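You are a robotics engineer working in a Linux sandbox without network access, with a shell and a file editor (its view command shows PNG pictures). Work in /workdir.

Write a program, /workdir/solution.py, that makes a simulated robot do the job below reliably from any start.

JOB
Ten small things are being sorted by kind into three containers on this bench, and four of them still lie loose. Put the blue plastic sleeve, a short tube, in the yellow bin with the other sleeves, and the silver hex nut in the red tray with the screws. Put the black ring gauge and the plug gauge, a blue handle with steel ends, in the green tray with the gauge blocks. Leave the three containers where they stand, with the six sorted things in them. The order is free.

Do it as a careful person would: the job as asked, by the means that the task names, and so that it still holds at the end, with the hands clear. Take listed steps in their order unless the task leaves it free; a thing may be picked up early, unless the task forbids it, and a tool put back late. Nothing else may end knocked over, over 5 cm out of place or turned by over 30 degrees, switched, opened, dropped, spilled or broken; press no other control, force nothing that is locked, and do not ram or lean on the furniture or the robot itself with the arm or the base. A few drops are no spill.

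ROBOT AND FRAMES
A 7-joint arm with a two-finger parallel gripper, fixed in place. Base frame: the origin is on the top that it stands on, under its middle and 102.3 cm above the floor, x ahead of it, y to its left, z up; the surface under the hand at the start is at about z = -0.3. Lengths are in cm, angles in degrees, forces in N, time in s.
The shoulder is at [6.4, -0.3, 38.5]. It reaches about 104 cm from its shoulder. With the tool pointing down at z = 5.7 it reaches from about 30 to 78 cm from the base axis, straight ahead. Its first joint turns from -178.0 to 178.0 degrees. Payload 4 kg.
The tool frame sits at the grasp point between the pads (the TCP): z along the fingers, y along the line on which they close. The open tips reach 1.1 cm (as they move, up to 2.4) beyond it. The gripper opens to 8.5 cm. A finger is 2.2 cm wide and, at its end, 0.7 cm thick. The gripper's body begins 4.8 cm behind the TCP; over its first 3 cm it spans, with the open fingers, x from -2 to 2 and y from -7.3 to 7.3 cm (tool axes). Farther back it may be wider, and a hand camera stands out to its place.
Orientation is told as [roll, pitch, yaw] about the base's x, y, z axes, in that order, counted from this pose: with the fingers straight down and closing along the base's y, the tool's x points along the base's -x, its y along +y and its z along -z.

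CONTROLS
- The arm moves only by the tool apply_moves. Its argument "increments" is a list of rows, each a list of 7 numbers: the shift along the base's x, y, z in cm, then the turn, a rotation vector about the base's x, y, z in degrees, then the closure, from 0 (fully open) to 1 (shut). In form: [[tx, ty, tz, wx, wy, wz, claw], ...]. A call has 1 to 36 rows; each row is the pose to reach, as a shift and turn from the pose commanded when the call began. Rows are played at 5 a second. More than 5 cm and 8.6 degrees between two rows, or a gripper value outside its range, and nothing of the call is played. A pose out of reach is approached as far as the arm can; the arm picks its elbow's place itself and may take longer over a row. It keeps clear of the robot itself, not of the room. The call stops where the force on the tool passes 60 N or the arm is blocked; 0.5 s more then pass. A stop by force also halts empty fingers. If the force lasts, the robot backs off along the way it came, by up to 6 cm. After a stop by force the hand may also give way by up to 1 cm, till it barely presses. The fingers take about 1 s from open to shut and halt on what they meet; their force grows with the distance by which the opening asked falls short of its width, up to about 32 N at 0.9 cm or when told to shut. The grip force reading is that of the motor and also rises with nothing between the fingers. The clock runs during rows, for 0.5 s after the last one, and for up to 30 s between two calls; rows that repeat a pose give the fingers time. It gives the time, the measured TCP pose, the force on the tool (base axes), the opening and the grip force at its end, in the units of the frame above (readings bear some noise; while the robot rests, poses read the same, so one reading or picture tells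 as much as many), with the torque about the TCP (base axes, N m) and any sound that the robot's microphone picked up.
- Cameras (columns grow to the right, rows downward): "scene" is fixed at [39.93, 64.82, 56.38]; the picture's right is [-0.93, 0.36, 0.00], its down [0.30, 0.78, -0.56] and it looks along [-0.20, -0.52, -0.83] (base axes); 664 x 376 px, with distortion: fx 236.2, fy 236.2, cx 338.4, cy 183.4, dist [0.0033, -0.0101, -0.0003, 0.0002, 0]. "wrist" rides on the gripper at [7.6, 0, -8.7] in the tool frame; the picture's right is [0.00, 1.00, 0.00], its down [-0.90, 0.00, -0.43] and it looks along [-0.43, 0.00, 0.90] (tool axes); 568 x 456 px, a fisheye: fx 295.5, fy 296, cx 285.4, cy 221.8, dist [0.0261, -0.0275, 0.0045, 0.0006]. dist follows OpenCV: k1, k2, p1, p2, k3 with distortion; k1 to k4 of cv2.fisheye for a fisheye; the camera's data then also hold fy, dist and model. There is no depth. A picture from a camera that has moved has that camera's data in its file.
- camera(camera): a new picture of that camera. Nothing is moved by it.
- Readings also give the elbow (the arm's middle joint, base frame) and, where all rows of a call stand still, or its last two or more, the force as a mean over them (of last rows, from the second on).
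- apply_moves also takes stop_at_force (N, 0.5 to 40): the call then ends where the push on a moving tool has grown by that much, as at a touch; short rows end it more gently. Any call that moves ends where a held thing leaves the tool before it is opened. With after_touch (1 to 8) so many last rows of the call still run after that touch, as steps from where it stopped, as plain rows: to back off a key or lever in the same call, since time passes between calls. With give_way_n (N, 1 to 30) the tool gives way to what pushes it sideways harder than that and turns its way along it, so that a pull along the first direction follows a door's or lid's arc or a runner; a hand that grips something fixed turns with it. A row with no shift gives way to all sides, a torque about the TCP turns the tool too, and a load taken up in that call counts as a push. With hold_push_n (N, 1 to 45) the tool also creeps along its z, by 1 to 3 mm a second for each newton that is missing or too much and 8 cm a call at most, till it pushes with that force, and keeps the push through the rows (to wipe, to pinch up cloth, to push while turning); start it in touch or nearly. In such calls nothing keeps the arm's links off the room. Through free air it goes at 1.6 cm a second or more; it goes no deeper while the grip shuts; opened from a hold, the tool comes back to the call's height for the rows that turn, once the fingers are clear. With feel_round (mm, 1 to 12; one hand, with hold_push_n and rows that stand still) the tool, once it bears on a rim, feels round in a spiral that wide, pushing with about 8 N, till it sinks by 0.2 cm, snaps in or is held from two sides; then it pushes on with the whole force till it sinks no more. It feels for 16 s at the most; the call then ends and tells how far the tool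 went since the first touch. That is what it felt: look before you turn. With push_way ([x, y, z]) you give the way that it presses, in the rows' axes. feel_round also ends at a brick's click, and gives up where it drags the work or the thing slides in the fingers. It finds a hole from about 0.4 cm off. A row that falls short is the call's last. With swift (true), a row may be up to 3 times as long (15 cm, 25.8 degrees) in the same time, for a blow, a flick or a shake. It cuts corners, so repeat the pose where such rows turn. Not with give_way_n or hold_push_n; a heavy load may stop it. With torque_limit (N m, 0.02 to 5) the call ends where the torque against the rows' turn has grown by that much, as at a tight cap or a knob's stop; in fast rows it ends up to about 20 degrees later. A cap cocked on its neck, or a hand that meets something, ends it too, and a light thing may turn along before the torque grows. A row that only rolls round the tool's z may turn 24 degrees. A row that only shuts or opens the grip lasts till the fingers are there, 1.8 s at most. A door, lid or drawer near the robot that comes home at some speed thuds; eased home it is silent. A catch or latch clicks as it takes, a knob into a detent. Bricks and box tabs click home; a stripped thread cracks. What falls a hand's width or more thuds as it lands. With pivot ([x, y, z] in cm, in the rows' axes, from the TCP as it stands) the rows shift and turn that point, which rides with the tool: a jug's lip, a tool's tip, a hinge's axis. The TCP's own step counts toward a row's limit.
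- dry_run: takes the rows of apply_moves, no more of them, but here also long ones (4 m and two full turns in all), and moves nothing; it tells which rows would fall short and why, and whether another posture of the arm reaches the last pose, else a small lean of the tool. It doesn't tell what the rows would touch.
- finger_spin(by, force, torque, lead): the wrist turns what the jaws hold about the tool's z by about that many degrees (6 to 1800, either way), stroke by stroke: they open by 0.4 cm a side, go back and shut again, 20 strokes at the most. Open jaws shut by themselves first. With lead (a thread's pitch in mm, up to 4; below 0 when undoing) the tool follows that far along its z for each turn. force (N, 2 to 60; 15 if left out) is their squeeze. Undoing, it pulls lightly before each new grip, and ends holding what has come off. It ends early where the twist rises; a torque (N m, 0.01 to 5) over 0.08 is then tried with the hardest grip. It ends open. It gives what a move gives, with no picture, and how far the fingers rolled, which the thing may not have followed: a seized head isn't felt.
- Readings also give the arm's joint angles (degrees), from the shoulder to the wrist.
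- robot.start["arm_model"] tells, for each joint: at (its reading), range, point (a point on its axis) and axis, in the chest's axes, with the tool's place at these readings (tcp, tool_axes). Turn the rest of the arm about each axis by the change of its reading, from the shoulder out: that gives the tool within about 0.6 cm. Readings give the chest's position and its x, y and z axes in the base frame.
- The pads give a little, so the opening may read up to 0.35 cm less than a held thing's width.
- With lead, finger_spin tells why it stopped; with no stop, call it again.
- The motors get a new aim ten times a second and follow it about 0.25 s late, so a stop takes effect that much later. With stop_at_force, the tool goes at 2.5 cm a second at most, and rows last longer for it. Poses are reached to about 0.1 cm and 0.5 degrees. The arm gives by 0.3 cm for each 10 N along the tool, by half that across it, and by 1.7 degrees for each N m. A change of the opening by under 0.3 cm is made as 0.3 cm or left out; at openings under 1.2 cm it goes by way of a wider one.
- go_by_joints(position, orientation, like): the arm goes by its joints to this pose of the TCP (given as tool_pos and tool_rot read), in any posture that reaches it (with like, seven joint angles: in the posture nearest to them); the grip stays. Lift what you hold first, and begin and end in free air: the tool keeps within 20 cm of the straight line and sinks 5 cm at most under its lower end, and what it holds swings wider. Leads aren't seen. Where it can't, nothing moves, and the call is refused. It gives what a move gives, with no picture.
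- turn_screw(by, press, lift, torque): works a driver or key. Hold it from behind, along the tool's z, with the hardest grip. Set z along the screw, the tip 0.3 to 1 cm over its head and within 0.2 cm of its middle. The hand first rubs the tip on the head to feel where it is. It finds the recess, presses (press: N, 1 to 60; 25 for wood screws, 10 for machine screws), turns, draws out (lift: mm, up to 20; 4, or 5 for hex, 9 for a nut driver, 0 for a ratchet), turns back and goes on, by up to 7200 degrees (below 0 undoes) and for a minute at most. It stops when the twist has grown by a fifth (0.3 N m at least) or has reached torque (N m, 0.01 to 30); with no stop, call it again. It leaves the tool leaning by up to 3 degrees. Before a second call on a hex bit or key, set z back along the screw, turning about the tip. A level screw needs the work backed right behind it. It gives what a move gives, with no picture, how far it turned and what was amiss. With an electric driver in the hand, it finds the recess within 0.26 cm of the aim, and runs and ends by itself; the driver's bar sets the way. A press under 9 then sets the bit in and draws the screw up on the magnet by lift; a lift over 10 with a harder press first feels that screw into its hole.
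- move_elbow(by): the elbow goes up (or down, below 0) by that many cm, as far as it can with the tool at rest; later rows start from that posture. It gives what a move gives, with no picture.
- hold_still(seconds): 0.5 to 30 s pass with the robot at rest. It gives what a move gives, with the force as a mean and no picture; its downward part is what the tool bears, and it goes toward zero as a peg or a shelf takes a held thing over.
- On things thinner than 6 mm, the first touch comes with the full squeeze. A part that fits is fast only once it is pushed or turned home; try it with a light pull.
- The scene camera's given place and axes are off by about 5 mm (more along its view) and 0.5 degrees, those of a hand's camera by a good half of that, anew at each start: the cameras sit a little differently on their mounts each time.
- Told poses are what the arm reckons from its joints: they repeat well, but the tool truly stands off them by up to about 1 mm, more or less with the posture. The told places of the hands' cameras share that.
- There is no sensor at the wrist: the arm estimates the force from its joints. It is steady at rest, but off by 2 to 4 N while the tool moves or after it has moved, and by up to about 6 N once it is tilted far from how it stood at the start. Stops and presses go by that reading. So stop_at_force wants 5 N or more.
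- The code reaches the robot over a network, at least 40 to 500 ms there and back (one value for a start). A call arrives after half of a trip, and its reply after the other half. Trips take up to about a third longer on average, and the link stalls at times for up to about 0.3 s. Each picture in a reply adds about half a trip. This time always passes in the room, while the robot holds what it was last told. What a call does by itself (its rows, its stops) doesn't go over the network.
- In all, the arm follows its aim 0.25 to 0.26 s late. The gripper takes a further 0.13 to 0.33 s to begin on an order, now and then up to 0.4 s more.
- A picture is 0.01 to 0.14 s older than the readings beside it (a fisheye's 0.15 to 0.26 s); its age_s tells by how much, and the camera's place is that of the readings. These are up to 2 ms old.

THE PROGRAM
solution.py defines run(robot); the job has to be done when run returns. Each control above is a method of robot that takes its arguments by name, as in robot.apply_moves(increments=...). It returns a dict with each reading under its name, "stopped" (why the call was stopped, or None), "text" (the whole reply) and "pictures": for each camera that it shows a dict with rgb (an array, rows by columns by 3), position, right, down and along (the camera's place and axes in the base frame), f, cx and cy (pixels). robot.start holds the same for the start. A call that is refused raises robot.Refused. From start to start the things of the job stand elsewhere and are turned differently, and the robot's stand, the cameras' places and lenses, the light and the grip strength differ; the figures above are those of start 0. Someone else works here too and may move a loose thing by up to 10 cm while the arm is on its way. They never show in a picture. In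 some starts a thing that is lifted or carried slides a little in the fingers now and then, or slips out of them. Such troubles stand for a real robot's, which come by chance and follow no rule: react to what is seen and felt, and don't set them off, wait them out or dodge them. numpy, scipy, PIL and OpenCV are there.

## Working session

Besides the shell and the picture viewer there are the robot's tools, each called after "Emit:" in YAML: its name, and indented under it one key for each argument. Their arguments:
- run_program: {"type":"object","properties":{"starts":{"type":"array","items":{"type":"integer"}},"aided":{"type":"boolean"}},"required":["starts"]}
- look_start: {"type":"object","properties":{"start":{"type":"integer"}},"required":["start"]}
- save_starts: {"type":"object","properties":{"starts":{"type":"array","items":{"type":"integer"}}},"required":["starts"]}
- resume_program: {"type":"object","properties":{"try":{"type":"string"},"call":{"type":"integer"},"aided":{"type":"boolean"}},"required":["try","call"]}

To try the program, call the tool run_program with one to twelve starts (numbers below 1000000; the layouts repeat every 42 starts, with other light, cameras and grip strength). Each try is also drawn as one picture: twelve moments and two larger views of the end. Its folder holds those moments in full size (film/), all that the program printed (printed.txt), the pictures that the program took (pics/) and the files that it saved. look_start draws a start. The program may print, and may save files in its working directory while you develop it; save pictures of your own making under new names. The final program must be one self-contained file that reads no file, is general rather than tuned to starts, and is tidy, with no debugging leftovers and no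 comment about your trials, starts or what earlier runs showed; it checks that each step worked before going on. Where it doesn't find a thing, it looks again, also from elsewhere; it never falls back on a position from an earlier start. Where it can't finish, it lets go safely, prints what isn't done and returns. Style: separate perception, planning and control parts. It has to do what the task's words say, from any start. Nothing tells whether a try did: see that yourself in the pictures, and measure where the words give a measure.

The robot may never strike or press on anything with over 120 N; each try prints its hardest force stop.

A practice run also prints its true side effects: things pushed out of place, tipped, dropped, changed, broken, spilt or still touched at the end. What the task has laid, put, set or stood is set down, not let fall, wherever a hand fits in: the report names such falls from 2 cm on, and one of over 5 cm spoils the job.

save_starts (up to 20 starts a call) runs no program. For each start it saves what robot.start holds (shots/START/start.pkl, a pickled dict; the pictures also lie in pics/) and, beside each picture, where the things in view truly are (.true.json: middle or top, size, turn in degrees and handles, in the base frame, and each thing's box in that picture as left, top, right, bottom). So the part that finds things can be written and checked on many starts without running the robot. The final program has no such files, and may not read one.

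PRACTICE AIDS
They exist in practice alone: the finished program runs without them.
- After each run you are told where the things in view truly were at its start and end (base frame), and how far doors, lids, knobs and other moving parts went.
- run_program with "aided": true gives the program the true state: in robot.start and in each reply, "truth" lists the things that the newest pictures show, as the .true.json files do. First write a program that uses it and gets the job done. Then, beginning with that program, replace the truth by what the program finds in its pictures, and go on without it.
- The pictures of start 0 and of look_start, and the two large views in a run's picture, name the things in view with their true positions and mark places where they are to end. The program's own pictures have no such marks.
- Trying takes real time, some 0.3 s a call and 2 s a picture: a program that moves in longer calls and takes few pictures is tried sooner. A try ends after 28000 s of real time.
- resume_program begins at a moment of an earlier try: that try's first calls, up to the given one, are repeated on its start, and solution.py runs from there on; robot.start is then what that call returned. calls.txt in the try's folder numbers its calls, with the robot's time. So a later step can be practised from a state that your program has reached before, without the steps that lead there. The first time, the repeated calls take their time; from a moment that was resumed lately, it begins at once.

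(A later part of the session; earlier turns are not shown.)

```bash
        cost = self.kinematics.strain(positions, axes) + 4 * tightness(room, 2.5, 0.5)
        opening = min(2 * part.radius + self.RELEASE_GAP, FULL_OPENING)
        rise = kind.height - kind.floor + 2.0
        shifts = np.outer(np.linspace(0, 1, 4) ** 1.5 * rise, UP)
        best, total = cheapest(cost, lambda some: 6 * tightness(
            self.swept_clearance(positions[some], axes[some], shifts, opening, part.name), 2.0, 0.2))
        if best is None:
            return None
        return Placement(replace(part, foot=feet[best], yaw=part.yaw + swing[best]),
                         Pose(positions[best], axes[best]), rise, opening, total)

    def transfer(self, part, container, failed=()):
        """The grasp and placement that are best together, or None."""
        best, best_cost = None, np.inf
        for grasp in itertools.islice(self.grasps(part, failed), 12):
            if grasp.cost + 1.0 > best_cost:
                break
            placement = self.placement(grasp, container)
            if placement and grasp.cost + placement.cost < best_cost:
                best, best_cost = (grasp, placement), grasp.cost + placement.cost
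        return best

    def bare_spots(self):
        """Poses for touching the bench with shut fingers between the known things, roomiest first."""
        known = [thing.foot for thing in (*self.scene.containers.values(), *self.scene.parts.values())]
        spots = np.array([np.mean(three, axis=0) for three in itertools.combinations_with_replacement(known, 3)])
        spots[:, 2] = self.scene.bench_z + tip_reach(0)
        positions, axes = self.kinematics.to_poses(np.column_stack([spots, np.zeros_like(spots)]))
        cost = self.kinematics.strain(positions, axes) + tightness(self.clearance(positions, axes, FULL_OPENING), 9, 1)
        return [Pose(positions[index], axes[index]) for index in np.argsort(cost) if np.isfinite(cost[index])]

    # ---- paths ----

    def path(self, start, goal, opening, held=None):
        """Poses in small steps that lead clear of everything, or None. A held part is kept low."""
        first, last = self.kinematics.to_states(*start), self.kinematics.to_states(*goal)
        ignore, load = (held.part.name, held.load()) if held else (None, None)
        routes = [self.in_steps(corners) for corners in self.routes(first, last)]
        cost = np.array([self.route_cost(route, held) for route in routes])
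        end_gaps = self.clearance(*self.kinematics.to_poses(np.array([first, last])), opening, ignore, load)

        def closeness(route):
            positions, axes = self.kinematics.to_poses(route)
            spare = np.minimum(*self.kinematics.spare_reach(positions, axes))
            if spare.min() < min(0.1, spare[0] - 0.01):
                return np.inf
            # Near its ends a route need not be roomier than the ends are.
            from_ends = np.linalg.norm(positions[:, None] - positions[[0, -1]], axis=2)
            wanted = np.minimum((end_gaps + 0.15 * from_ends).min(axis=1), 2.0 if held else 3.0)
            gap = self.clearance(positions, axes, opening, ignore, load)
            if np.any(gap < np.minimum(wanted - 0.3, 0.4)):
                return np.inf
            return 60 * np.maximum(wanted - gap, 0).max() ** 2

        best, _ = cheapest(cost, lambda some: np.array([closeness(routes[index]) for index in some]), batch=1)
        return None if best is None else self.kinematics.to_poses(routes[best])

    @staticmethod
    def routes(first, last):
        """Lists of corner states: straight, or up, across (perhaps by a detour) and down."""
        yield [first, last]
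        across = np.cross(UP, last[:3] - first[:3])
        across /= np.linalg.norm(across) + 1e-9
        lowest = max(first[2], last[2])
        for height in lowest + np.array([0, 1, 2, 4, 7, 11, 16, 22, 28, 35]):
            if height > max(lowest, SAFE_HEIGHT) + 12:
                break
            up, down = first.copy(), last.copy()
            up[2] = down[2] = height
            yield [first, up, down, last]
            for aside, share, turned in itertools.product((0, -7, 7, -15, 15, -25, 25), (0.25, 0.75), (0, 0.5, 1)):
                via = up + share * (down - up)
                via[:3] += aside * across
                via[3:] = up[3:] + turned * (down[3:] - up[3:])
                yield [first, up, via, down, last]

    @staticmethod
    def in_steps(corners):
        states = [corners[0][None]]
        for a, b in zip(corners, corners[1:]):
            size = max(np.linalg.norm(b[:3] - a[:3]) / 1.4, np.linalg.norm(b[3:] - a[3:]) / (3.5 * DEG))
            states.append(np.linspace(a, b, int(np.ceil(size)) + 1)[1:])
        return np.vstack(states)

    def route_cost(self, route, held):
        cost = float(len(route))
        if held:
            cost += 2 * route[:, 2].max()
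            for container in self.scene.containers.values():
                if container.name != held.part.kind.home:
                    cost += np.sum(container.depth_inside(route[:, :3]) > -2)
            cost += 3 * np.sum(~self.scene.surely_over_bench(route[:, :3]))
        return cost


E
sed -i 's/^import itertools/import heapq\nimport itertools/' p0_common.py
cat > p3_control.py <<'E'
# =============================================================================
# Control
# =============================================================================

ZERO_AXES = np.diag([-1.0, 1.0, -1.0])  # the tool's axes at roll, pitch and yaw 0


class StepFailed(Exception):
    """A step didn't do what it should; the message says how."""


class Arm:
    """Moves the robot and keeps its latest readings."""

    MOST_ROWS = 36
    TOUCH_FORCE = 7.0

    def __init__(self, robot, kinematics):
        self.robot = robot
        self.kinematics = kinematics
        self.reading = robot.start
        self.opening = FULL_OPENING  # as last asked

    @property
    def pose(self):
        turned = Rotation.from_euler("xyz", self.reading["tool_rot"], degrees=True).as_matrix()
        return Pose(np.array(self.reading["tool_pos"], float), turned @ ZERO_AXES)

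    @property
    def width(self):
        return self.reading["width"]

    def play(self, steps, **options):
        """Runs (pose, opening) steps, one a row. Returns why they were stopped, or None."""
        for first in range(0, len(steps), self.MOST_ROWS):
            origin = self.pose
            rows = []
            for pose, self.opening in steps[first:first + self.MOST_ROWS]:
                turned = Rotation.from_matrix(pose.axes @ origin.axes.T).as_rotvec(degrees=True)
                closure = np.clip(1 - self.opening / FULL_OPENING, 0, 1)
                rows.append([float(value) for value in (*(pose.position - origin.position), *turned, closure)])
            self.reading = self.robot.apply_moves(increments=rows, **options)
            dbg_move(self, rows, steps, options)  #DBG
            if self.reading["stopped"]:
                return self.reading["stopped"]
        return None

    def follow(self, path, stride):
        """Runs along finely spaced poses, a stride a row, and more slowly at corners and ends."""
        positions, axes = path
        moves = np.diff(positions, axis=0)
        slow = [0, len(moves)] + [k + 1 for k in range(len(moves) - 1)
                                  if np.linalg.norm(moves[k + 1] - moves[k]) > 0.6]
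        steps, last = [], 0
        for k in range(1, len(positions)):
            ahead = min(k + 1, len(moves))
            if (min(abs(k - corner) for corner in slow) <= 1
                    or np.linalg.norm(positions[ahead] - positions[last]) > stride
                    or Rotation.from_matrix(axes[ahead] @ axes[last].T).magnitude() > 8 * DEG):
                steps.append((Pose(positions[k], axes[k]), self.opening))
                last = k
        stopped = self.play(steps)
        if stopped:
            raise StepFailed(f"the move was stopped: {stopped}")
        if np.linalg.norm(self.pose.position - positions[-1]) > 1.0:
            raise StepFailed("the arm fell short of its aim")

    def slide(self, goal, stride, guarded=False):
        """A short straight move; a guarded one ends at a touch. Returns why it stopped, or None."""
        start = self.pose.position
        count = max(int(np.ceil(np.linalg.norm(goal.position - start) / stride)), 1)
        steps = [(Pose(position, goal.axes), self.opening)
                 for position in np.linspace(start, goal.position, count + 1)[1:]]
        return self.play(steps, **({"stop_at_force": self.TOUCH_FORCE} if guarded else {}))

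    def shift(self, by, stride, guarded=False):
        return self.slide(Pose(self.pose.position + by, self.pose.axes), stride, guarded)

    def set_opening(self, opening):
        if abs(opening - self.opening) > 0.05:
            self.play([(self.pose, opening)] * 2)

    def raise_elbow(self):
        """Brings a drifted elbow back up to where the planner takes it to be."""
        highest = self.kinematics.elbow(self.kinematics.wrist(*self.pose))
        if np.linalg.norm(highest - self.reading["elbow"]) > 7.0:
            self.reading = self.robot.move_elbow(by=float(max(highest[2] - self.reading["elbow"][2], 1.0)))
            print('   elbow', highest.round(1), self.reading['elbow'], self.reading['t'], self.reading['joint angles'], self.reading['tool_pos'])  #DBG

    def unwind(self, pose):
        """Goes by the joints to a pose high over the bench, in the plain elbow-up posture."""
        angles = Rotation.from_matrix(pose.axes @ ZERO_AXES).as_euler("xyz", degrees=True)
        like = [float(self.kinematics.bearing(pose.position) / DEG), 15.0, 0.0, 95.0, 0.0, 55.0, 0.0]
        self.reading = self.robot.go_by_joints(position=pose.position.tolist(), orientation=angles.tolist(), like=like)


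E
cat > dbg.py <<'E'
def dbg_move(arm, rows, steps, options):
    r = arm.reading
    extra = [l for l in r['text'].split('\n') if l.split(':')[0] not in ('t','tool_pos','tool_rot','ft_force','torque','width','finger_force','joint angles','elbow','chest position','chest axes',"joints allow a turn about the tool's z of")]
    print('   mv t=%.1f n=%d' % (r['t'], len(rows)), r['tool_pos'], 'err', np.round(arm.pose.position - steps[-1][0].position, 2), 'F', r['ft_force'], 'w %.2f/%.2f ff %.0f' % (r['width'], arm.opening, r['finger_force']), np.round(r['joint angles']).astype(int).tolist(), 'G' if options else '', extra or '')


E
cat > aided.py <<'E'
class Scene:
    def __init__(s):
        s.containers={}; s.parts={}; s.clutter=[]; s.bench_z=0; s.T={}
    def part_solids(s,ignore=None): return [q for p in s.parts.values() if p.name!=ignore for q in p.solids()]
    def solids(s,ignore=None): return s.clutter+s.part_solids(ignore)+[q for c in s.containers.values() for q in c.solids()]
    def surely_over_bench(s,pts):
        hull=cv2.convexHull(np.float32([(q.x,q.y) for q in s.solids()]+[(0,0)]))
        return np.array([cv2.pointPolygonTest(hull,(float(p[0]),float(p[1])),True)>-2 for p in pts])
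    def feed(s,T):
        N={'yellow parts bin':'yellow bin','reject tray':'red tray','pass tray':'green tray'}
        for t in T:
            if t['name'] in N and 'top' in t and not s.containers:
                n=N[t['name']]; s.bench_z=t['top'][2]-CONTAINERS[n].floor
                L={'yellow bin':(28.05,-6.95,10),'red tray':(27.95,23.05,0),'green tray':(0,0,0)}
                a=(t['yaw']-L[n][2])*DEG; o=np.array([*t['top'][:2],s.bench_z])-turn('z',a)@[L[n][0],L[n][1],0]
                f=lambda x,y:(o+turn('z',a)@[x,y,0]); z=s.bench_z
                for k,(x,y,w) in L.items(): s.containers[k]=Container(k,f(x,y),a+(w-90)*DEG if w else a)
                s.containers['yellow bin'].contents=[Solid(*f(*p)[:2],0,1.9,1.9,1.9,z,z+5.7) for p in((26.8,0),(29.3,-13.8))]
                s.containers['red tray'].contents=[Solid(*f(22.9,18.7)[:2],a,1.2,2.8,0,z,z+3),Solid(*f(22.5,26.5)[:2],a,1.2,1.2,1.2,z,z+5)]
                s.containers['green tray'].contents=[Solid(*f(-8,-3)[:2],a,1.8,.5,0,z,z+1.5),Solid(*f(-8,3)[:2],a,1.8,1.3,0,z,z+1.5)]
                s.clutter=[Solid(*f(58.1,-16.8)[:2],a,6.5,4,2,z,z+28),Solid(*f(91,-13)[:2],a+30*DEG,10,5,2,z,z+20)]
        for t in T:
            n={'protective sleeve':'sleeve'}.get(t['name'],t['name'])
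            if n in PARTS and s.containers:
                c=np.array(t['centre'])
                if n=='sleeve' and distance_to_solids(s.containers['yellow bin'].contents,c[None])[0]<0: continue
                p=Part(n,c,t['yaw']*DEG,n=='plug gauge' or 45<t['tilt']<135)
                z=s.bench_z
                for k in s.containers.values():
                    if k.depth_inside(c)>0: z=k.floor_z
                p.foot=np.array([c[0],c[1],z]); s.parts[n]=p; s.T[n]=t

def run(robot):
    import json,time
    kin=Kinematics(robot.start); arm=Arm(robot,kin); sc=Scene(); sc.feed(robot.start['truth'])
    mount=(robot.start['pictures']['wrist']['position']-arm.pose.position)@arm.pose.axes
    pl=Planner(kin,sc,mount); log=[]
    def snap(tag,cam='wrist'):
        r=robot.camera(camera=cam); sc.feed(r['truth']); log.append(dict(tag=tag,cam=cam,truth=r['truth'],width=arm.width,pos=arm.reading['tool_pos'],rot=arm.reading['tool_rot'],elbow=arm.reading['elbow'],parts={k:v for k,v in sc.T.items()},z=sc.bench_z))
        json.dump(log,open('log.json','w'))
    def go(p,held=None):
        t=time.process_time(); path=pl.path(arm.pose,p,arm.opening if not held else arm.width,held)
        if path is None: raise StepFailed('no path')
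        arm.follow(path,3 if held else 4.5); arm.raise_elbow()
    arm.shift(UP*(38-arm.pose.position[2]),3)
    b=kin.bearing(arm.pose.position)
    arm.unwind(kin.to_poses(np.array([*(kin.shoulder[:2]+48*np.array([np.cos(b),np.sin(b)])),40,0,-20*DEG,0])))
    snap('first');snap('first','scene')
    for n,c in sc.containers.items():
        go(pl.view(c.foot,44,SAFE_HEIGHT)); snap('over '+n)
    for n in ('sleeve',):
        go(pl.view(sc.parts[n].foot,44,SAFE_HEIGHT)); snap('high '+n)
    sp=pl.bare_spots()[0]; go(Pose(sp.position+UP*2.5,sp.axes)); arm.set_opening(0)
    print('touch',arm.slide(Pose(sp.position-UP*1.5,sp.axes),.15,True), arm.pose.position[2]-sc.bench_z, arm.reading['ft_force'])
    arm.shift(UP*4,2); arm.set_opening(8.5)
    for n in ('sleeve','hex nut','ring gauge','plug gauge'):
      failed=[]
      for attempt in range(3):
        try:
            go(pl.view(sc.parts[n].middle,24,sc.bench_z+10)); arm.set_opening(8.5); snap('near '+n)
            part=sc.parts[n]; home=sc.containers[part.kind.home]; print(n,sc.T[n])
            t=time.process_time(); tr=pl.transfer(part,home,failed)
            if tr is None: print('NO PLAN',n); break
            g,p=tr; print('PLAN',n,g.dbg,'place',round(p.cost,2),'cpu',round(time.process_time()-t,1))
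            arm.set_opening(g.opening); go(g.hover()); snap('hover '+n)
            if np.linalg.norm(sc.parts[n].foot-part.foot)>.5: raise StepFailed('moved')
            st=arm.slide(g.pose_at(g.opening),.5,True)
            w=part.kind.across; steps=[]; cur=g.pose_at(g.opening)
            for o in np.linspace(g.opening,w+.5,4)[1:]:
                nx=g.pose_at(o)
                if np.linalg.norm(nx.position-cur.position)>.03: steps+=[(cur,o),(nx,o),(nx,o)]; cur=nx
            arm.play(steps+[(cur,w-1)]*3)
            print('GRIP',n,arm.width); snap('grip '+n); print(sc.T[n])
            failed.append(g)
            st=arm.slide(Pose(g.pose.position+g.way_out*4.4/g.way_out[2],g.pose.axes),1)
            if st or arm.width<w-.6: raise StepFailed('lost at lift')
            go(p.hover(),g); snap('held '+n); print(sc.T[n])
            st=arm.slide(p.pose,.5,True)
            arm.set_opening(p.opening); arm.slide(p.hover(),1.5)
            sc.parts[n]=p.part
            go(pl.view(p.part.middle,28,sc.bench_z+14)); arm.set_opening(8.5); snap('placed '+n); print('PLACED',p.part.foot.round(1),sc.T[n])
            break
        except StepFailed as e:
            print('FAILED',n,e); arm.shift(UP*5,2); arm.set_opening(8.5);  go(pl.view(np.array([*arm.pose.position[:2],0]),35,sc.bench_z+14)); snap('lost '+n)
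E
cat p0_common.py p2_planning.py p3_control.py dbg.py aided.py > ../solution.py
cat > offplan.py <<'E'
import sys,time; sys.path.insert(0,'/workdir')
from solution import *
from tr import *
for s in map(int,sys.argv[1:]):
    d=load(s); kin=Kinematics(d); sc=Scene(); sc.feed(truth(s)); pl=Planner(kin,sc,np.array([7.6,0,-8.6]))
    for n in ('sleeve','hex nut','ring gauge','plug gauge'):
        t=time.time(); part=sc.parts[n]; v=pl.view(part.middle,24,10); r=pl.transfer(part,sc.containers[part.kind.home]); t1=time.time()
        if r is None: print(s,n,'NONE'); continue
        g,p=r
        p0=pl.path(v,g.hover(),g.opening)
        path=pl.path(Pose(g.pose.position+g.way_out*4.4/g.way_out[2],g.pose.axes),p.hover(),part.kind.across,g)
        if g.cost+p.cost>1.5 or p0 is None or path is None: print(s,n,g.dbg.tolist(),'pl %.1f'%p.cost,'t %.1f %.1f'%(t1-t,time.time()-t1),p0 and len(p0[0]),path and (len(path[0]),round(float(path[0][:,2].max()),1)))
        sc.parts[n]=p.part
E
python3 offplan.py $(seq 0 14) > o1.txt & python3 offplan.py $(seq 15 29) > o2.txt; wait; cat o1.txt o2.txt
```

```text
0 plug gauge [5.0, 0.0, 0.0, 0.0, 4.6, 0.0] pl 1.9 t 0.6 0.1 15 (19, 6.9)
1 plug gauge [10.0, 0.0, 0.0, 0.0, 4.6, 0.0] pl 1.5 t 0.4 0.1 9 (14, 6.9)
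2 plug gauge [-20.0, -20.0, 0.0, 1.2, 3.7, 1.4] pl 1.5 t 0.4 0.2 13 (26, 8.2)
3 plug gauge [15.0, 0.0, 0.0, 0.0, 4.6, 0.2] pl 1.9 t 0.6 0.2 27 (40, 7.6)
4 sleeve [-30.0, 0.0, 0.0, 0.0, 6.2, 1.1] pl 1.3 t 0.7 0.6 80 (64, 15.1)
4 ring gauge [-45.0, 0.0, 0.0, 0.0, 8.3, 1.7] pl 0.0 t 0.0 0.1 6 (19, 6.6)
4 plug gauge [-30.0, 10.0, 0.0, 0.0, 3.7, 0.9] pl 6.8 t 0.3 0.1 16 (27, 8.2)
5 sleeve NONE
5 plug gauge [-20.0, 0.0, 0.0, 0.0, 4.6, 0.3] pl 2.2 t 0.3 0.1 14 (15, 6.7)
6 plug gauge [-20.0, -30.0, 0.0, 0.0, 3.7, 1.7] pl 6.2 t 0.4 0.1 30 (19, 8.3)
7 plug gauge [-40.0, -10.0, -7.0, 0.0, 4.2, 1.6] pl 6.3 t 0.3 0.1 13 (12, 6.7)
8 plug gauge NONE
9 hex nut NONE
9 plug gauge [-15.0, 0.0, 0.0, 0.0, 4.6, 0.1] pl 2.2 t 0.4 0.1 7 (14, 7.1)
10 plug gauge [-20.0, -10.0, 0.0, -1.2, 3.7, 1.0] pl 1.6 t 0.3 0.1 11 (20, 7.8)
11 plug gauge [15.0, 0.0, 0.0, 0.0, 4.6, 0.1] pl 2.1 t 0.4 0.1 14 (15, 6.8)
12 plug gauge [5.0, 10.0, 0.0, 0.0, 3.7, 0.4] pl 1.1 t 0.5 0.1 17 (14, 6.5)
13 plug gauge [-25.0, -10.0, 0.0, 0.0, 3.7, 0.7] pl 1.6 t 0.6 0.2 9 (38, 8.0)
15 plug gauge [10.0, 0.0, 0.0, 0.0, 4.6, 0.1] pl 2.4 t 0.5 0.2 20 (27, 7.4)
16 plug gauge [-50.0, 10.0, 0.0, 0.0, 3.7, 1.7] pl 3.6 t 0.3 0.2 7 (19, 7.7)
17 plug gauge [-15.0, 10.0, 0.0, 0.0, 3.7, 0.6] pl 2.5 t 0.4 0.2 25 (40, 7.8)
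18 plug gauge [0.0, -10.0, 0.0, 0.0, 3.7, 0.4] pl 4.0 t 0.5 0.1 12 (22, 7.2)
19 plug gauge [-45.0, -20.0, -35.0, 2.4, 7.0, 7.1] pl 6.2 t 0.3 0.1 12 (18, 7.9)
20 ring gauge [-60.0, 0.0, 0.0, 0.0, 7.6, 5.9] pl 0.1 t 0.1 0.1 9 (26, 7.4)
20 plug gauge [-40.0, -20.0, -7.0, 0.0, 4.2, 1.8] pl 4.3 t 0.3 0.2 19 (25, 8.4)
21 plug gauge [-40.0, 30.0, 14.0, -2.4, 4.7, 4.3] pl 2.7 t 0.3 0.1 20 (23, 8.4)
22 plug gauge [5.0, 30.0, 0.0, 0.0, 3.7, 1.3] pl 2.5 t 0.3 0.1 28 (17, 7.6)
25 plug gauge [-25.0, 0.0, 0.0, 0.0, 4.6, 0.3] pl 3.8 t 0.4 0.1 7 (27, 7.5)
26 plug gauge [-40.0, -30.0, -7.0, -1.2, 4.2, 2.7] pl 6.7 t 0.3 0.1 17 (19, 7.9)
27 plug gauge [-55.0, -10.0, 35.0, -2.4, 6.8, 8.2] pl 3.3 t 0.4 0.2 9 (31, 7.3)
28 plug gauge NONE
29 plug gauge [-40.0, -30.0, -28.0, 0.0, 6.0, 4.8] pl 4.7 t 0.3 0.1 18 (24, 7.8)
```

Emit:
run_program:
  starts: [0,4,29]
  aided: true

```text
start 0: the program ran to its end; ended at 228 s after 121 calls; force stops 0; side effects: none; picture: runs/005_start0/film.png
truly, at the start (base frame, cm): protective sleeve middle [15.7, 60.7, 2.3], turned -92.0 degrees; yellow parts bin top [38.4, 27.5, 0.1], turned 98.0 degrees; hex nut middle [28.9, 63.8, 0.4], turned -61.0 degrees; reject tray top [8.4, 28.7, 0.2], turned 88.0 degrees; ring gauge middle [48.3, 8.8, 0.7], turned -84.0 degrees; pass tray top [30.3, -0.2, 0.2], turned 88.0 degrees; plug gauge middle [48.1, -13.4, 0.6], turned -63.0 degrees; spray bottle trigger middle [49.5, 53.3, 22.2], turned to -0.0 degrees (shut 0.0, open 20.0); protective sleeve middle [31.5, 26.5, 2.7], turned 88.0 degrees; parts bin middle [38.4, 27.5, 3.9], turned 98.0 degrees; protective sleeve middle [45.4, 28.4, 2.7], turned 88.0 degrees; cap screw middle [12.6, 23.4, 1.2], turned 88.0 degrees; spray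 bottle middle [49.7, 57.0, 13.2], turned 88.0 degrees; reject tray middle [8.4, 28.7, 0.9], turned 88.0 degrees; cap screw middle [4.7, 23.4, 2.4], turned 88.0 degrees
truly, at the end (base frame, cm): protective sleeve middle [38.3, 27.4, 2.7], turned 71.0 degrees; yellow parts bin top [38.4, 27.5, 0.1], turned 98.0 degrees; hex nut middle [9.7, 33.4, 0.9], turned -95.0 degrees; reject tray top [8.4, 28.7, 0.2], turned 88.0 degrees; ring gauge middle [32.6, 3.6, 1.2], turned -74.0 degrees; pass tray top [30.3, -0.2, 0.2], turned 88.0 degrees; plug gauge middle [30.4, -3.4, 1.1], turned 7.0 degrees; gauge block middle [26.9, -8.1, 0.6], turned 88.0 degrees; pass tray middle [30.3, -0.2, 0.9], turned 88.0 degrees; gauge block middle [32.9, -8.3, 0.6], turned 88.0 degrees; protective sleeve middle [31.5, 26.5, 2.7], turned 88.0 degrees; cap screw middle [12.6, 23.4, 1.2], turned 88.0 degrees; parts bin middle [38.4, 27.5, 3.9], turned 98.0 degrees; cap screw middle [4.7, 23.4, 2.4], turned 88.0 degrees; protective sleeve middle [45.4, 28.4, 2.7], turned 88.0 degrees; reject tray middle [8.4, 28.7, 0.9], turned 88.0 degrees
truly, parts that move: spray bottle trigger turns from 0 (shut) to 20 (open) degrees: -0 at the start, -0 to -0 on the way, -0 at the end
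]
PLACED [32.6  3.6  0.2] {'name': 'ring gauge', 'centre': [32.6, 3.6, 1.2], 'size': [5.9, 5.9, 2.0], 'yaw': -74.0, 'tilt': 0, 'foot_top_z': [0.2, 2.2]}
   mv t=198.9 n=12 [43.2, -11.82, 14.33] err [ 0.02  0.   -0.06] F [1.9, 1.1, -0.1] w 8.47/8.50 ff 0 [-18, 32, 0, 132, 0, 2, 0]  
plug gauge {'name': 'plug gauge', 'centre': [48.1, -13.4, 0.6], 'size': [11.4, 2.2, 1.9], 'yaw': -63.0, 'tilt': 0, 'foot_top_z': [-0.3, 1.6]}
PLAN plug gauge [5.  0.  0.  0.  4.6 0. ] place 1.91 cpu 0.5
   mv t=202.1 n=2 [43.19, -11.82, 14.34] err [-0.01  0.    0.01] F [1.5, 0.9, -0.2] w 4.59/4.59 ff 0 [-18, 32, 0, 132, 0, 2, 0]  ['mean force: [1.54, 0.93, -0.2]']
   mv t=204.7 n=8 [48.24, -13.68, 7.47] err [-0.03  0.05  0.  ] F [-0.3, 0.7, -1.7] w 4.59/4.59 ff 0 [-15, 49, 8, 104, -18, 33, -27]  
   mv t=208.3 n=10 [48.17, -13.61, 2.47] err [ 0.   -0.07 -0.  ] F [-0.4, 0.1, -0.4] w 4.59/4.59 ff 0 [-16, 55, 6, 103, -20, 27, -25] G 
   mv t=209.8 n=3 [48.13, -13.46, 2.5] err [-0.04  0.08  0.03] F [-0.1, 0.1, 0.6] w 2.21/0.90 ff 32 [-16, 55, 6, 103, -20, 27, -25]  ['mean force: [-0.06, -0.12, 0.49]']
GRIP plug gauge 2.21
{'name': 'plug gauge', 'centre': [48.0, -13.4, 0.6], 'size': [11.4, 2.2, 1.9], 'yaw': -63.0, 'tilt': 0, 'foot_top_z': [-0.3, 1.6]}
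   mv t=212.3 n=5 [48.29, -13.73, 6.92] err [ 0.03 -0.02  0.05] F [1.0, -0.1, -1.5] w 2.18/0.90 ff 31 [-15, 50, 8, 104, -18, 32, -26]  
   mv t=215.9 n=12 [30.5, -3.27, 6.81] err [-0.02 -0.   -0.06] F [0.3, 0.1, -0.8] w 2.18/0.90 ff 32 [-6, 43, 1, 139, 8, 3, 6]  
{'name': 'plug gauge', 'centre': [30.4, -3.3, 4.9], 'size': [11.4, 2.2, 1.9], 'yaw': 7.0, 'tilt': 7, 'foot_top_z': [3.8, 6.1]}
   mv t=219.0 n=8 [30.58, -3.28, 3.05] err [ 0.06 -0.01  0.08] F [0.4, 0.1, 3.3] w 2.18/0.90 ff 32 [-5, 51, 2, 139, 8, -5, 6] G 
   mv t=220.9 n=2 [30.55, -3.25, 2.92] err [-0.03  0.03 -0.13] F [0.0, 0.1, 0.5] w 3.33/3.29 ff 0 [-4, 51, 3, 139, 7, -5, 6]  ['mean force: [0.01, 0.13, 1.51]']
   mv t=222.7 n=3 [30.47, -3.31, 6.95] err [-0.05 -0.04  0.08] F [1.6, -0.4, -0.4] w 3.33/3.29 ff 0 [-6, 43, 1, 140, 8, 2, 6]  
   mv t=224.9 n=6 [25.74, -2.62, 22.37] err [ 0.07  0.03 -0.06] F [0.0, -0.2, 0.0] w 3.33/3.29 ff 0 [-9, 16, -1, 132, 0, 47, 0]  
   mv t=227.0 n=2 [25.71, -2.61, 22.4] err [-0.03  0.01  0.03] F [-0.3, -0.3, 0.1] w 8.53/8.50 ff 0 [-9, 16, -1, 132, 0, 47, 0]  ['mean force: [-0.29, -0.35, 0.08]']
PLACED [30.4 -3.3  0.2] {'name': 'plug gauge', 'centre': [30.4, -3.4, 1.1], 'size': [11.4, 2.2, 1.9], 'yaw': 7.0, 'tilt': 0, 'foot_top_z': [0.2, 2.1]}

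start 4: the program ran to its end; ended at 181 s after 91 calls; force stops 0; side effects: none; picture: runs/005_start4/film.png
truly, at the start (base frame, cm): protective sleeve middle [15.3, -7.7, 2.4], turned -127.0 degrees; yellow parts bin top [50.8, -24.8, 0.2], turned 150.0 degrees; hex nut middle [3.4, -18.1, 0.5], turned 98.0 degrees; reject tray top [31.4, -47.7, 0.3], turned 140.0 degrees; ring gauge middle [91.0, -36.6, 0.8], turned 139.0 degrees; pass tray top [67.7, -48.3, 0.3], turned 140.0 degrees; plug gauge middle [87.4, -25.2, 0.7], turned 119.0 degrees; reject tray middle [31.4, -47.7, 1.0], turned 140.0 degrees; cap screw middle [33.4, -53.9, 2.5], turned 140.0 degrees; cap screw middle [38.1, -47.7, 1.3], turned 140.0 degrees
truly, at the end (base frame, cm): yellow parts bin top [50.8, -24.8, 0.2], turned 150.0 degrees; hex nut middle [29.9, -45.2, 1.0], turned 117.0 degrees; reject tray top [31.4, -47.7, 0.3], turned 140.0 degrees; ring gauge middle [66.0, -45.5, 1.3], turned 143.0 degrees; pass tray top [67.6, -48.3, 0.3], turned 140.0 degrees; plug gauge middle [68.0, -51.0, 1.2], turned 169.0 degrees; pass tray middle [67.6, -48.3, 1.0], turned 140.0 degrees; gauge block middle [71.8, -55.7, 0.7], turned 140.0 degrees; gauge block middle [75.7, -51.2, 0.7], turned 140.0 degrees; protective sleeve middle [47.3, -30.9, 2.8], turned 140.0 degrees; parts bin middle [50.8, -24.8, 4.0], turned 150.0 degrees; cap screw middle [38.1, -47.7, 1.3], turned 140.0 degrees; protective sleeve middle [54.4, -18.8, 2.8], turned 140.0 degrees; cap screw middle [33.4, -53.9, 2.5], turned 140.0 degrees; reject tray middle [31.4, -47.7, 1.0], turned 140.0 degrees
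truly, parts that move: spray bottle trigger turns from 0 (shut) to 20 (open) degrees: -0 at the start, -0 to -0 on the way, -0 at the end
', 'centre': [66.0, -45.5, 1.3], 'size': [5.9, 5.9, 2.0], 'yaw': 143.0, 'tilt': 0, 'foot_top_z': [0.3, 2.3]}
   mv t=153.3 n=8 [80.28, -22.95, 13.34] err [ 0.04 -0.01 -0.03] F [0.3, -0.7, -0.2] w 8.47/8.50 ff 0 [-18, 63, -1, 57, 2, 34, -1]  
plug gauge {'name': 'plug gauge', 'centre': [87.4, -25.2, 0.7], 'size': [11.4, 2.2, 1.9], 'yaw': 119.0, 'tilt': 0, 'foot_top_z': [-0.2, 1.7]}
PLAN plug gauge [-30.   10.    0.    0.    3.7   0.9] place 6.62 cpu 0.4
   mv t=156.2 n=2 [80.28, -22.95, 13.41] err [0.   0.   0.07] F [-0.4, -1.2, 0.4] w 3.73/3.69 ff 0 [-18, 63, -2, 57, 2, 34, -1]  ['mean force: [-0.36, -1.39, 0.32]']
   mv t=158.9 n=9 [85.3, -23.98, 7.57] err [-0.05  0.02 -0.03] F [-0.7, -0.3, -1.1] w 3.73/3.69 ff 0 [-3, 77, 25, 41, -7, 37, -55]  
   mv t=162.1 n=10 [86.73, -24.8, 2.9] err [ 0.02 -0.08  0.05] F [0.4, -0.3, 0.3] w 3.73/3.69 ff 0 [-6, 85, 25, 31, -7, 40, -57] G 
   mv t=163.4 n=3 [86.72, -24.64, 2.85] err [0.01 0.08 0.  ] F [0.2, -1.3, -0.3] w 2.15/0.90 ff 33 [-5, 85, 25, 31, -7, 40, -57]  ['mean force: [0.17, -1.15, -0.29]']
GRIP plug gauge 2.15
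{'name': 'plug gauge', 'centre': [87.4, -25.3, 0.7], 'size': [11.4, 2.2, 1.9], 'yaw': 119.0, 'tilt': 0, 'foot_top_z': [-0.2, 1.7]}
   mv t=165.7 n=5 [85.45, -24.03, 7.15] err [-0.01  0.03 -0.08] F [0.9, -0.1, -0.3] w 2.15/0.90 ff 33 [-4, 78, 25, 40, -7, 38, -56]  
   mv t=169.6 n=15 [67.25, -51.26, 7.32] err [-0.02 -0.07  0.09] F [-0.4, -1.0, 0.7] w 2.15/0.90 ff 33 [-56, 80, -24, 36, -5, 48, 44]  
{'name': 'plug gauge', 'centre': [68.1, -51.1, 5.2], 'size': [11.4, 2.2, 1.9], 'yaw': 169.0, 'tilt': 0, 'foot_top_z': [4.2, 6.2]}
   mv t=173.1 n=8 [67.25, -51.21, 3.37] err [-0.02 -0.02  0.04] F [-0.5, -0.8, 3.0] w 2.15/0.90 ff 32 [-55, 84, -24, 35, -5, 46, 46] G 
   mv t=174.7 n=2 [67.22, -51.15, 3.19] err [-0.03  0.06 -0.18] F [-1.0, -1.2, 3.1] w 3.33/3.29 ff 0 [-56, 84, -24, 35, -5, 46, 46]  ['mean force: [-0.9, -0.68, 3.64]']
   mv t=176.2 n=3 [67.26, -51.25, 7.21] err [-0.01 -0.06 -0.02] F [-0.9, -0.8, 0.3] w 3.33/3.29 ff 0 [-56, 80, -24, 37, -5, 48, 44]  
   mv t=178.3 n=7 [64.08, -47.58, 19.06] err [0.01 0.06 0.08] F [0.4, -1.1, -0.8] w 3.33/3.29 ff 0 [-40, 62, 0, 46, 0, 57, 0]  
   mv t=180.7 n=2 [64.11, -47.59, 19.06] err [ 0.03 -0.01  0.  ] F [-0.4, -1.6, -0.6] w 8.53/8.50 ff 0 [-40, 62, 0, 46, 0, 58, 0]  ['mean force: [-0.33, -1.48, -0.67]']
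PLACED [ 68.1 -51.    0.3] {'name': 'plug gauge', 'centre': [68.0, -51.0, 1.2], 'size': [11.4, 2.2, 1.9], 'yaw': 169.0, 'tilt': 0, 'foot_top_z': [0.3, 2.2]}

start 29: the program ran to its end; ended at 222 s after 136 calls; force stops 0; side effects: none; picture: runs/005_start29/film.png
truly, at the start (base frame, cm): protective sleeve middle [31.7, 27.9, 1.7], turned 0.0 degrees; yellow parts bin top [62.2, 25.8, -0.5], turned -171.0 degrees; hex nut middle [23.5, 16.0, -0.2], turned -115.0 degrees; reject tray top [61.9, -4.2, -0.4], turned 179.0 degrees; ring gauge middle [85.8, 38.7, 0.1], turned 38.0 degrees; pass tray top [90.1, 18.5, -0.4], turned 179.0 degrees; plug gauge middle [93.2, 37.3, 0.0], turned -85.0 degrees; reject tray middle [61.9, -4.2, 0.3], turned 179.0 degrees; cap screw middle [67.3, -7.8, 1.8], turned 179.0 degrees; cap screw middle [67.0, 0.1, 0.6], turned 179.0 degrees; protective sleeve middle [63.3, 18.8, 2.1], turned 179.0 degrees; parts bin middle [62.2, 25.8, 3.3], turned -171.0 degrees
truly, at the end (base frame, cm): protective sleeve middle [61.2, 25.7, 2.1], turned 49.0 degrees; hex nut middle [60.8, -3.2, 0.3], turned 169.0 degrees; reject tray top [61.9, -4.2, -0.4], turned 179.0 degrees; ring gauge middle [85.1, 18.4, 0.6], turned 26.0 degrees; pass tray top [90.1, 18.5, -0.4], turned 179.0 degrees; plug gauge middle [92.1, 16.3, 0.5], turned -150.0 degrees; pass tray middle [90.1, 18.5, 0.3], turned 179.0 degrees; gauge block middle [98.1, 15.4, 0.0], turned 179.0 degrees; gauge block middle [98.1, 21.4, 0.0], turned 179.0 degrees; protective sleeve middle [63.3, 18.8, 2.1], turned 179.0 degrees; cap screw middle [67.0, 0.1, 0.6], turned 179.0 degrees; parts bin middle [62.2, 25.8, 3.3], turned -171.0 degrees;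 cap screw middle [67.3, -7.8, 1.8], turned 179.0 degrees; protective sleeve middle [61.0, 32.7, 2.1], turned 179.0 degrees; reject tray middle [61.9, -4.2, 0.3], turned 179.0 degrees
truly, parts that move: spray bottle trigger turns from 0 (shut) to 20 (open) degrees: -0 at the start, -0 to -0 on the way, -0 at the end
, 48, -2, 48, 1]  
   mv t=196.5 n=5 [79.61, 35.35, 12.69] err [ 0.08 -0.02  0.  ] F [-0.7, 1.0, 1.7] w 8.52/8.50 ff 0 [26, 70, 1, 42, -2, 42, 1]  
plug gauge {'name': 'plug gauge', 'centre': [86.3, 38.6, 0.0], 'size': [11.4, 2.2, 1.9], 'yaw': -110.0, 'tilt': 60, 'foot_top_z': [-1.4, 1.5]}
PLAN plug gauge [-45.    0.  -14.    0.    5.7   1.7] place 5.52 cpu 0.3
   mv t=198.7 n=2 [79.58, 35.32, 12.6] err [-0.03 -0.03 -0.09] F [-1.2, 0.7, 2.1] w 5.72/5.67 ff 0 [26, 70, 1, 42, -2, 42, 1]  ['mean force: [-1.22, 0.72, 2.02]']
   mv t=200.9 n=7 [84.69, 36.22, 6.56] err [0.01 0.03 0.09] F [-0.9, 1.5, 1.7] w 5.72/5.67 ff 0 [6, 86, -35, 37, -2, 29, 58]  
   elbow [46.2 11.  44.3] [46.99, 7.99, 43.9] 203.1 [11.8, 82.8, -12.3, 37.8, -37.0, 31.7, 73.6] [84.66, 36.22, 6.52]
   mv t=206.3 n=11 [85.71, 37.8, 1.8] err [-0.04  0.02 -0.05] F [-2.3, 0.4, 2.1] w 5.72/5.67 ff 0 [14, 92, -10, 24, -36, 35, 70] G 
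   mv t=207.5 n=3 [85.86, 37.84, 2.07] err [0.11 0.06 0.22] F [-2.3, 1.0, 4.5] w 2.24/0.90 ff 21 [14, 92, -11, 25, -36, 35, 70]  ['mean force: [-2.79, 0.31, 3.39]']
GRIP plug gauge 2.24
{'name': 'plug gauge', 'centre': [86.4, 38.6, 0.0], 'size': [11.4, 2.2, 1.9], 'yaw': -120.0, 'tilt': 60, 'foot_top_z': [-1.4, 1.5]}
   mv t=209.4 n=5 [84.65, 36.19, 6.11] err [-0.08 -0.08 -0.14] F [-2.1, -0.1, 0.3] w 2.24/0.90 ff 21 [12, 84, -13, 37, -36, 32, 73]  
   mv t=212.3 n=11 [91.23, 15.83, 6.27] err [ 0.03 -0.06  0.02] F [-1.6, 0.0, 0.1] w 2.24/0.90 ff 20 [3, 78, -7, 50, -44, 14, 64]  
{'name': 'plug gauge', 'centre': [92.1, 16.2, 4.2], 'size': [11.4, 2.2, 1.9], 'yaw': -150.0, 'tilt': 60, 'foot_top_z': [2.8, 5.7]}
   mv t=214.8 n=8 [91.29, 15.94, 2.54] err [0.09 0.05 0.19] F [-2.3, 0.7, 3.0] w 2.24/0.90 ff 21 [1, 83, -11, 47, -43, 12, 67] G 
   mv t=216.2 n=2 [91.19, 15.98, 2.28] err [-0.1   0.04 -0.26] F [-3.2, 0.0, 1.0] w 3.32/3.29 ff 0 [1, 83, -11, 47, -43, 12, 67]  ['mean force: [-2.86, 0.29, 1.72]']
   mv t=217.4 n=3 [91.15, 15.88, 6.23] err [-0.05 -0.01 -0.02] F [-0.8, 0.3, 2.7] w 3.32/3.29 ff 0 [3, 78, -8, 50, -43, 14, 63]  
   mv t=219.4 n=5 [84.09, 14.81, 17.16] err [ 0.06 -0.01  0.03] F [-0.3, 0.8, 1.1] w 3.32/3.29 ff 0 [22, 65, 30, 51, -36, 46, 18]  
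   mv t=221.3 n=2 [84.07, 14.83, 17.13] err [-0.02  0.02 -0.03] F [-0.5, 0.9, 1.3] w 8.52/8.50 ff 0 [22, 65, 30, 51, -36, 46, 18]  ['mean force: [-0.39, 0.86, 1.14]']
PLACED [92.1 16.3 -0.4] {'name': 'plug gauge', 'centre': [92.1, 16.3, 0.5], 'size': [11.4, 2.2, 1.9], 'yaw': -150.0, 'tilt': 60, 'foot_top_z': [-0.9, 2.0]}
```

```bash
cd /workdir/runs; grep -h -E "^(touch|PLAN|GRIP|FAILED)" 005_*/printed.txt | cut -c1-200; grep -A12 "PLAN plug" 005_start29/printed.txt | head -24 | cut -c1-230; grep -B3 -A6 FAILED 005_start0/printed.txt | cut -c1-280
```

```text
touch stopped in row 21: the force on the tool changed by as much as was asked; the commanded pose now lies on the row's line, as far along as the tool got 2.3600000000000003 [-0.4, -0.8, 0.5]
PLAN sleeve [0.  0.  0.  0.  6.2 0. ] place 0.14 cpu 0.0
GRIP sleeve 3.71
FAILED sleeve the move was stopped: stopped in row 11: the held thing left the tool; the commanded pose is now the measured one
PLAN sleeve [0.  0.  0.  0.  6.2 0. ] place 0.13 cpu 0.0
GRIP sleeve 3.81
PLAN hex nut [0.  0.  0.  0.  5.1 0. ] place 0.0 cpu 0.0
GRIP hex nut 3.09
FAILED hex nut lost at lift
PLAN hex nut [0.  0.  0.  0.  5.1 0. ] place 0.0 cpu 0.0
GRIP hex nut 3.09
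PLAN ring gauge [0.  0.  0.  0.  8.3 0. ] place 0.05 cpu 0.0
FAILED ring gauge moved
PLAN ring gauge [0.  0.  0.  0.  8.3 0. ] place 0.05 cpu 0.0
GRIP ring gauge 5.85
PLAN plug gauge [5.  0.  0.  0.  4.6 0. ] place 1.91 cpu 0.5
GRIP plug gauge 2.21
touch stopped in row 20: the force on the tool changed by as much as was asked; the commanded pose now lies on the row's line, as far along as the tool got 2.38 [-0.2, 0.8, 1.1]
PLAN sleeve [10.   0.   0.   0.   6.2  0.4] place 0.34 cpu 0.1
GRIP sleeve 3.72
PLAN hex nut [10.   0.   0.   0.   5.1  0.1] place 0.0 cpu 0.0
GRIP hex nut 3.08
FAILED hex nut the move was stopped: stopped in row 15: the held thing left the tool; the commanded pose is now the measured one
PLAN hex nut [5.  0.  8.  0.  5.3 0.5] place 0.0 cpu 0.0
GRIP hex nut 3.08
PLAN ring gauge [-35.    0.    0.    0.    8.3   0.6] place 0.0 cpu 0.0
FAILED ring gauge moved
PLAN ring gauge [-25.    0.    0.    0.    8.3   0.3] place 0.0 cpu 0.0
GRIP ring gauge 5.84
PLAN plug gauge [ 35.   30.  -21.    2.4   5.3   5.3] place 4.77 cpu 0.4
GRIP plug gauge 1.92
FAILED plug gauge lost at lift
PLAN plug gauge [-25.  -30.    0.    2.4   3.7   3.1] place 4.21 cpu 0.3
GRIP plug gauge 1.92
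FAILED plug gauge lost at lift
PLAN plug gauge [-45.    0.  -14.    0.    5.7   1.7] place 5.52 cpu 0.3
GRIP plug gauge 2.24
touch stopped in row 19: the force on the tool changed by as much as was asked; the commanded pose now lies on the row's line, as far along as the tool got 2.3800000000000003 [-0.1, -0.5, 0.3]
PLAN sleeve [-30.    0.    0.    0.    6.2   1.1] place 1.34 cpu 0.9
GRIP sleeve 3.75
FAILED sleeve the move was stopped: stopped in row 10: the held thing left the tool; the commanded pose is now the measured one
PLAN hex nut [15.   0.   0.   0.   5.1  0.2] place 0.0 cpu 0.0
GRIP hex nut 3.08
PLAN ring gauge [-45.    0.    0.    0.    8.3   1.7] place 0.0 cpu 0.0
GRIP ring gauge 5.88
PLAN plug gauge [-30.   10.    0.    0.    3.7   0.9] place 6.62 cpu 0.4
GRIP plug gauge 2.15
PLAN plug gauge [ 35.   30.  -21.    2.4   5.3   5.3] place 4.77 cpu 0.4
   mv t=150.2 n=2 [88.07, 35.13, 12.28] err [ 0.03 -0.04  0.02] F [-1.9, -0.7, 1.5] w 5.32/5.27 ff 0 [24, 79, 5, 26, -5, 40, 1]  ['mean force: [-1.99, -0.55, 1.34]']
   mv t=154.8 n=19 [88.91, 33.66, 7.01] err [ 0.03 -0.03  0.01] F [-1.8, 0.3, 2.0] w 5.32/5.27 ff 0 [17, 81, 0, 39, -43, 22, -79]  
   mv t=157.7 n=10 [91.65, 34.42, 2.88] err [ 0.06 -0.06  0.01] F [-1.2, 0.6, 1.8] w 5.32/5.27 ff 0 [18, 95, 8, 14, -40, 32, -91] G 
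   mv t=162.6 n=12 [91.88, 34.6, 2.49] err [-0.02  0.03  0.08] F [-2.1, -1.3, 3.9] w 1.92/0.90 ff 21 [18, 97, 10, 10, -39, 34, -94]  ['mean force: [-2.38, -0.73, 2.21]']
GRIP plug gauge 1.92
{'name': 'plug gauge', 'centre': [93.8, 37.3, 0.0], 'size': [11.4, 2.2, 1.9], 'yaw': -100.0, 'tilt': 0, 'foot_top_z': [-0.9, 1.0]}
   mv t=164.4 n=6 [89.32, 33.8, 6.28] err [ 0.31  0.07 -0.53] F [-2.2, 0.5, 0.9] w 0.84/0.90 ff 0 [18, 83, 2, 36, -42, 24, -81]  ['stopped in row 6: the held thing left the tool; the commanded pose is now the measured one']
FAILED plug gauge lost at lift
   mv t=165.8 n=3 [89.27, 33.8, 11.26] err [-0.05  0.   -0.02] F [-1.4, -0.8, 0.6] w 0.84/0.90 ff 0 [18, 78, 4, 39, -42, 26, -84]  
   mv t=168.1 n=2 [89.31, 33.78, 11.3] err [ 0.04 -0.02  0.04] F [-1.6, -0.6, 0.6] w 8.52/8.50 ff 0 [18, 78, 4, 39, -42, 26, -84]  ['mean force: [-1.67, -0.65, 0.55]']
   mv t=172.5 n=19 [80.57, 30.19, 23.5] err [-0.01 -0.07  0.03] F [-1.1, 1.0, 1.1] w 8.52/8.50 ff 0 [22, 61, 1, 42, -1, 52, 1]  
   mv t=174.4 n=5 [87.47, 34.96, 12.19] err [-0.03  0.12 -0.08] F [-2.6, 1.1, 0.3] w 8.52/8.50 ff 0 [24, 78, 1, 31, -2, 37, 0]  
--
PLAN plug gauge [-25.  -30.    0.    2.4   3.7   3.1] place 4.21 cpu 0.3
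   mv t=176.8 n=2 [87.48, 34.94, 12.19] err [ 0.01 -0.02  0.  ] F [-2.7, 0.6, 0.0] w 3.76/3.69 ff 0 [24, 78, 1, 31, -2, 37, 0]  ['mean force: [-2.73, 0.7, 0.02]']
   mv t=179.3 n=9 [87.41, 34.49, 6.97] err [-0.   -0.05  0.06] F [-1.4, 1.2, -0.4] w 3.76/3.69 ff 0 [21, 80, -7, 38, 13, 24, 46]  
   mv t=182.3 n=11 [90.09, 34.67, 2.72] err [ 0.01 -0.    0.04] F [-2.9, -0.8, -0.2] w 3.76/3.69 ff 0 [22, 92, -9, 16, 12, 34, 50] G 
   mv t=186.4 n=12 [90.24, 34.71, 2.45] err [0.01 0.03 0.  ] F [-1.1, -0.6, 2.3] w 1.92/0.90 ff 18 [21, 92, -9, 17, 12, 32, 51]  ['mean force: [-1.18, -0.33, 1.72]']
GRIP plug gauge 1.92
{'name': 'plug gauge', 'centre': [92.6, 37.0, 0.0], 'size': [11.4, 2.2, 1.9], 'yaw': -111.0, 'tilt': 0, 'foot_top_z': [-0.9, 1.0]}
   mv t=188.5 n=6 [87.44, 34.55, 6.71] err [-0.01  0.01 -0.14] F [-0.9, 0.0, 0.5] w 0.96/0.90 ff 0 [22, 80, -6, 37, 13, 25, 45]  ['stopped in row 6: the held thing left the tool; the commanded pose is now the measured one']
FAILED plug gauge lost at lift
   mv t=189.9 n=3 [87.42, 34.55, 11.68] err [-0.02  0.   -0.03] F [-1.8, 0.7, 0.4] w 0.96/0.90 ff 0 [21, 76, -7, 39, 13, 28, 45]  
{'name': 'protective sleeve', 'centre': [15.8, 60.7, 2.3], 'size': [3.8, 3.8, 5.3], 'yaw': -91.0, 'tilt': 0, 'foot_top_z': [-0.3, 5.0]}
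   mv t=55.6 n=5 [15.63, 60.68, 8.65] err [-0.07 -0.02 -0.04] F [-0.5, -0.5, -1.9] w 3.71/2.80 ff 26 [76, 62, -10, 67, 11, 53, -10]  
   mv t=58.9 n=21 [24.93, 47.15, 15.72] err [-13.47  19.65   0.93] F [0.4, 0.7, -1.3] w 2.86/2.80 ff 0 [61, 44, -11, 92, 11, 44, -3]  ['heard: thud', 'stopped in row 11: the held thing left the tool; the commanded pose is now the measured one']
FAILED sleeve the move was stopped: stopped in row 11: the held thing left the tool; the commanded pose is now the measured one
   mv t=60.4 n=3 [24.98, 47.14, 20.75] err [ 0.05 -0.01  0.03] F [-0.3, 0.6, -0.2] w 2.86/2.80 ff 0 [61, 39, -12, 90, 10, 51, -2]  
   mv t=62.8 n=2 [24.97, 47.13, 20.78] err [-0.01 -0.01  0.03] F [-0.6, 0.5, -0.3] w 8.53/8.50 ff 0 [61, 39, -12, 90, 10, 52, -2]  ['mean force: [-0.53, 0.48, -0.31]']
   mv t=64.5 n=4 [22.96, 42.29, 24.69] err [-0.07 -0.05 -0.05] F [1.6, 0.3, -1.3] w 8.53/8.50 ff 0 [60, 23, -11, 114, 10, 29, -9]  
   mv t=67.3 n=6 [22.78, 55.23, 16.08] err [-0.    0.07 -0.01] F [0.6, -0.3, -0.2] w 8.53/8.50 ff 0 [67, 43, -9, 95, 13, 28, -11]  
sleeve {'name': 'protective sleeve', 'centre': [24.3, 60.1, 2.3], 'size': [3.8, 3.8, 5.3], 'yaw': 74.0, 'tilt': 180, 'foot_top_z': [-0.3, 5.0]}
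PLAN sleeve [0.  0.  0.  0.  6.2 0. ] place 0.13 cpu 0.0
--
GRIP hex nut 3.09
{'name': 'hex nut', 'centre': [28.9, 63.8, 0.4], 'size': [3.1, 3.1, 1.5], 'yaw': -61.0, 'tilt': 0, 'foot_top_z': [-0.3, 1.2]}
   mv t=116.4 n=5 [28.86, 63.88, 6.67] err [-0.04  0.08 -0.07] F [1.4, 0.4, -0.5] w 1.73/1.70 ff 0 [69, 72, -5, 45, 6, 64, -14]  ['stopped in row 5: the held thing left the tool; the commanded pose is now the measured one']
FAILED hex nut lost at lift
   mv t=118.0 n=3 [28.86, 63.86, 11.7] err [ 0.   -0.02  0.03] F [1.4, 1.1, -1.0] w 1.73/1.70 ff 0 [68, 68, -6, 44, 6, 68, -14]  
   mv t=120.5 n=2 [28.87, 63.85, 11.63] err [ 0.01 -0.01 -0.07] F [1.8, 0.9, -0.8] w 8.47/8.50 ff 0 [69, 68, -6, 44, 6, 68, -14]  ['mean force: [1.77, 0.9, -0.71]']
   mv t=122.5 n=5 [27.14, 58.97, 24.79] err [ 0.02 -0.01  0.05] F [1.6, 1.0, -0.2] w 8.47/8.50 ff 0 [65, 41, -10, 79, 9, 45, -6]  
   mv t=124.8 n=4 [27.87, 58.19, 14.16] err [-0.    0.03 -0.03] F [0.9, -0.3, -0.5] w 8.47/8.50 ff 0 [65, 49, -7, 86, 11, 30, -9]  
hex nut {'name': 'hex nut', 'centre': [29.7, 63.0, 0.4], 'size': [3.1, 3.1, 1.5], 'yaw': -56.0, 'tilt': 0, 'foot_top_z': [-0.3, 1.2]}
PLAN hex nut [0.  0.  0.  0.  5.1 0. ] place 0.0 cpu 0.0
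--
PLAN ring gauge [0.  0.  0.  0.  8.3 0. ] place 0.05 cpu 0.0
   mv t=160.1 n=2 [43.21, 7.75, 14.42] err [0.01 0.01 0.05] F [0.2, -0.6, -0.3] w 8.53/8.30 ff 0 [10, 31, -1, 134, 4, 1, -4]  ['mean force: [0.18, -0.62, -0.29]']
   mv t=162.0 n=4 [48.26, 8.82, 6.86] err [-0.04  0.02 -0.02] F [1.5, -0.2, 0.0] w 8.53/8.30 ff 0 [10, 48, -3, 110, 6, 23, -1]  
FAILED ring gauge moved
   mv t=164.3 n=3 [48.25, 8.76, 11.91] err [-0.01 -0.06  0.05] F [1.1, 1.5, 0.8] w 8.53/8.30 ff 0 [9, 41, -4, 109, 5, 30, 0]  
   mv t=165.7 n=2 [48.26, 8.79, 11.87] err [ 0.01  0.03 -0.04] F [1.0, 1.4, 0.7] w 8.53/8.50 ff 0 [9, 41, -4, 109, 5, 30, 0]  ['mean force: [0.98, 1.42, 0.74]']
   mv t=167.6 n=5 [43.24, 7.77, 24.81] err [0.04 0.02 0.07] F [0.9, -0.4, 0.4] w 8.53/8.50 ff 0 [8, 14, -4, 127, 3, 24, -3]  
   mv t=170.3 n=5 [41.05, 0.03, 14.36] err [ 0.02 -0.07 -0.08] F [1.2, 1.1, -0.2] w 8.53/8.50 ff 0 [-1, 30, 0, 139, 4, -3, -3]  
ring gauge {'name': 'ring gauge', 'centre': [46.2, 0.1, 0.7], 'size': [5.9, 5.9, 2.0], 'yaw': -83.0, 'tilt': 0, 'foot_top_z': [-0.3, 1.7]}
PLAN ring gauge [0.  0.  0.  0.  8.3 0. ] place 0.05 cpu 0.0
```

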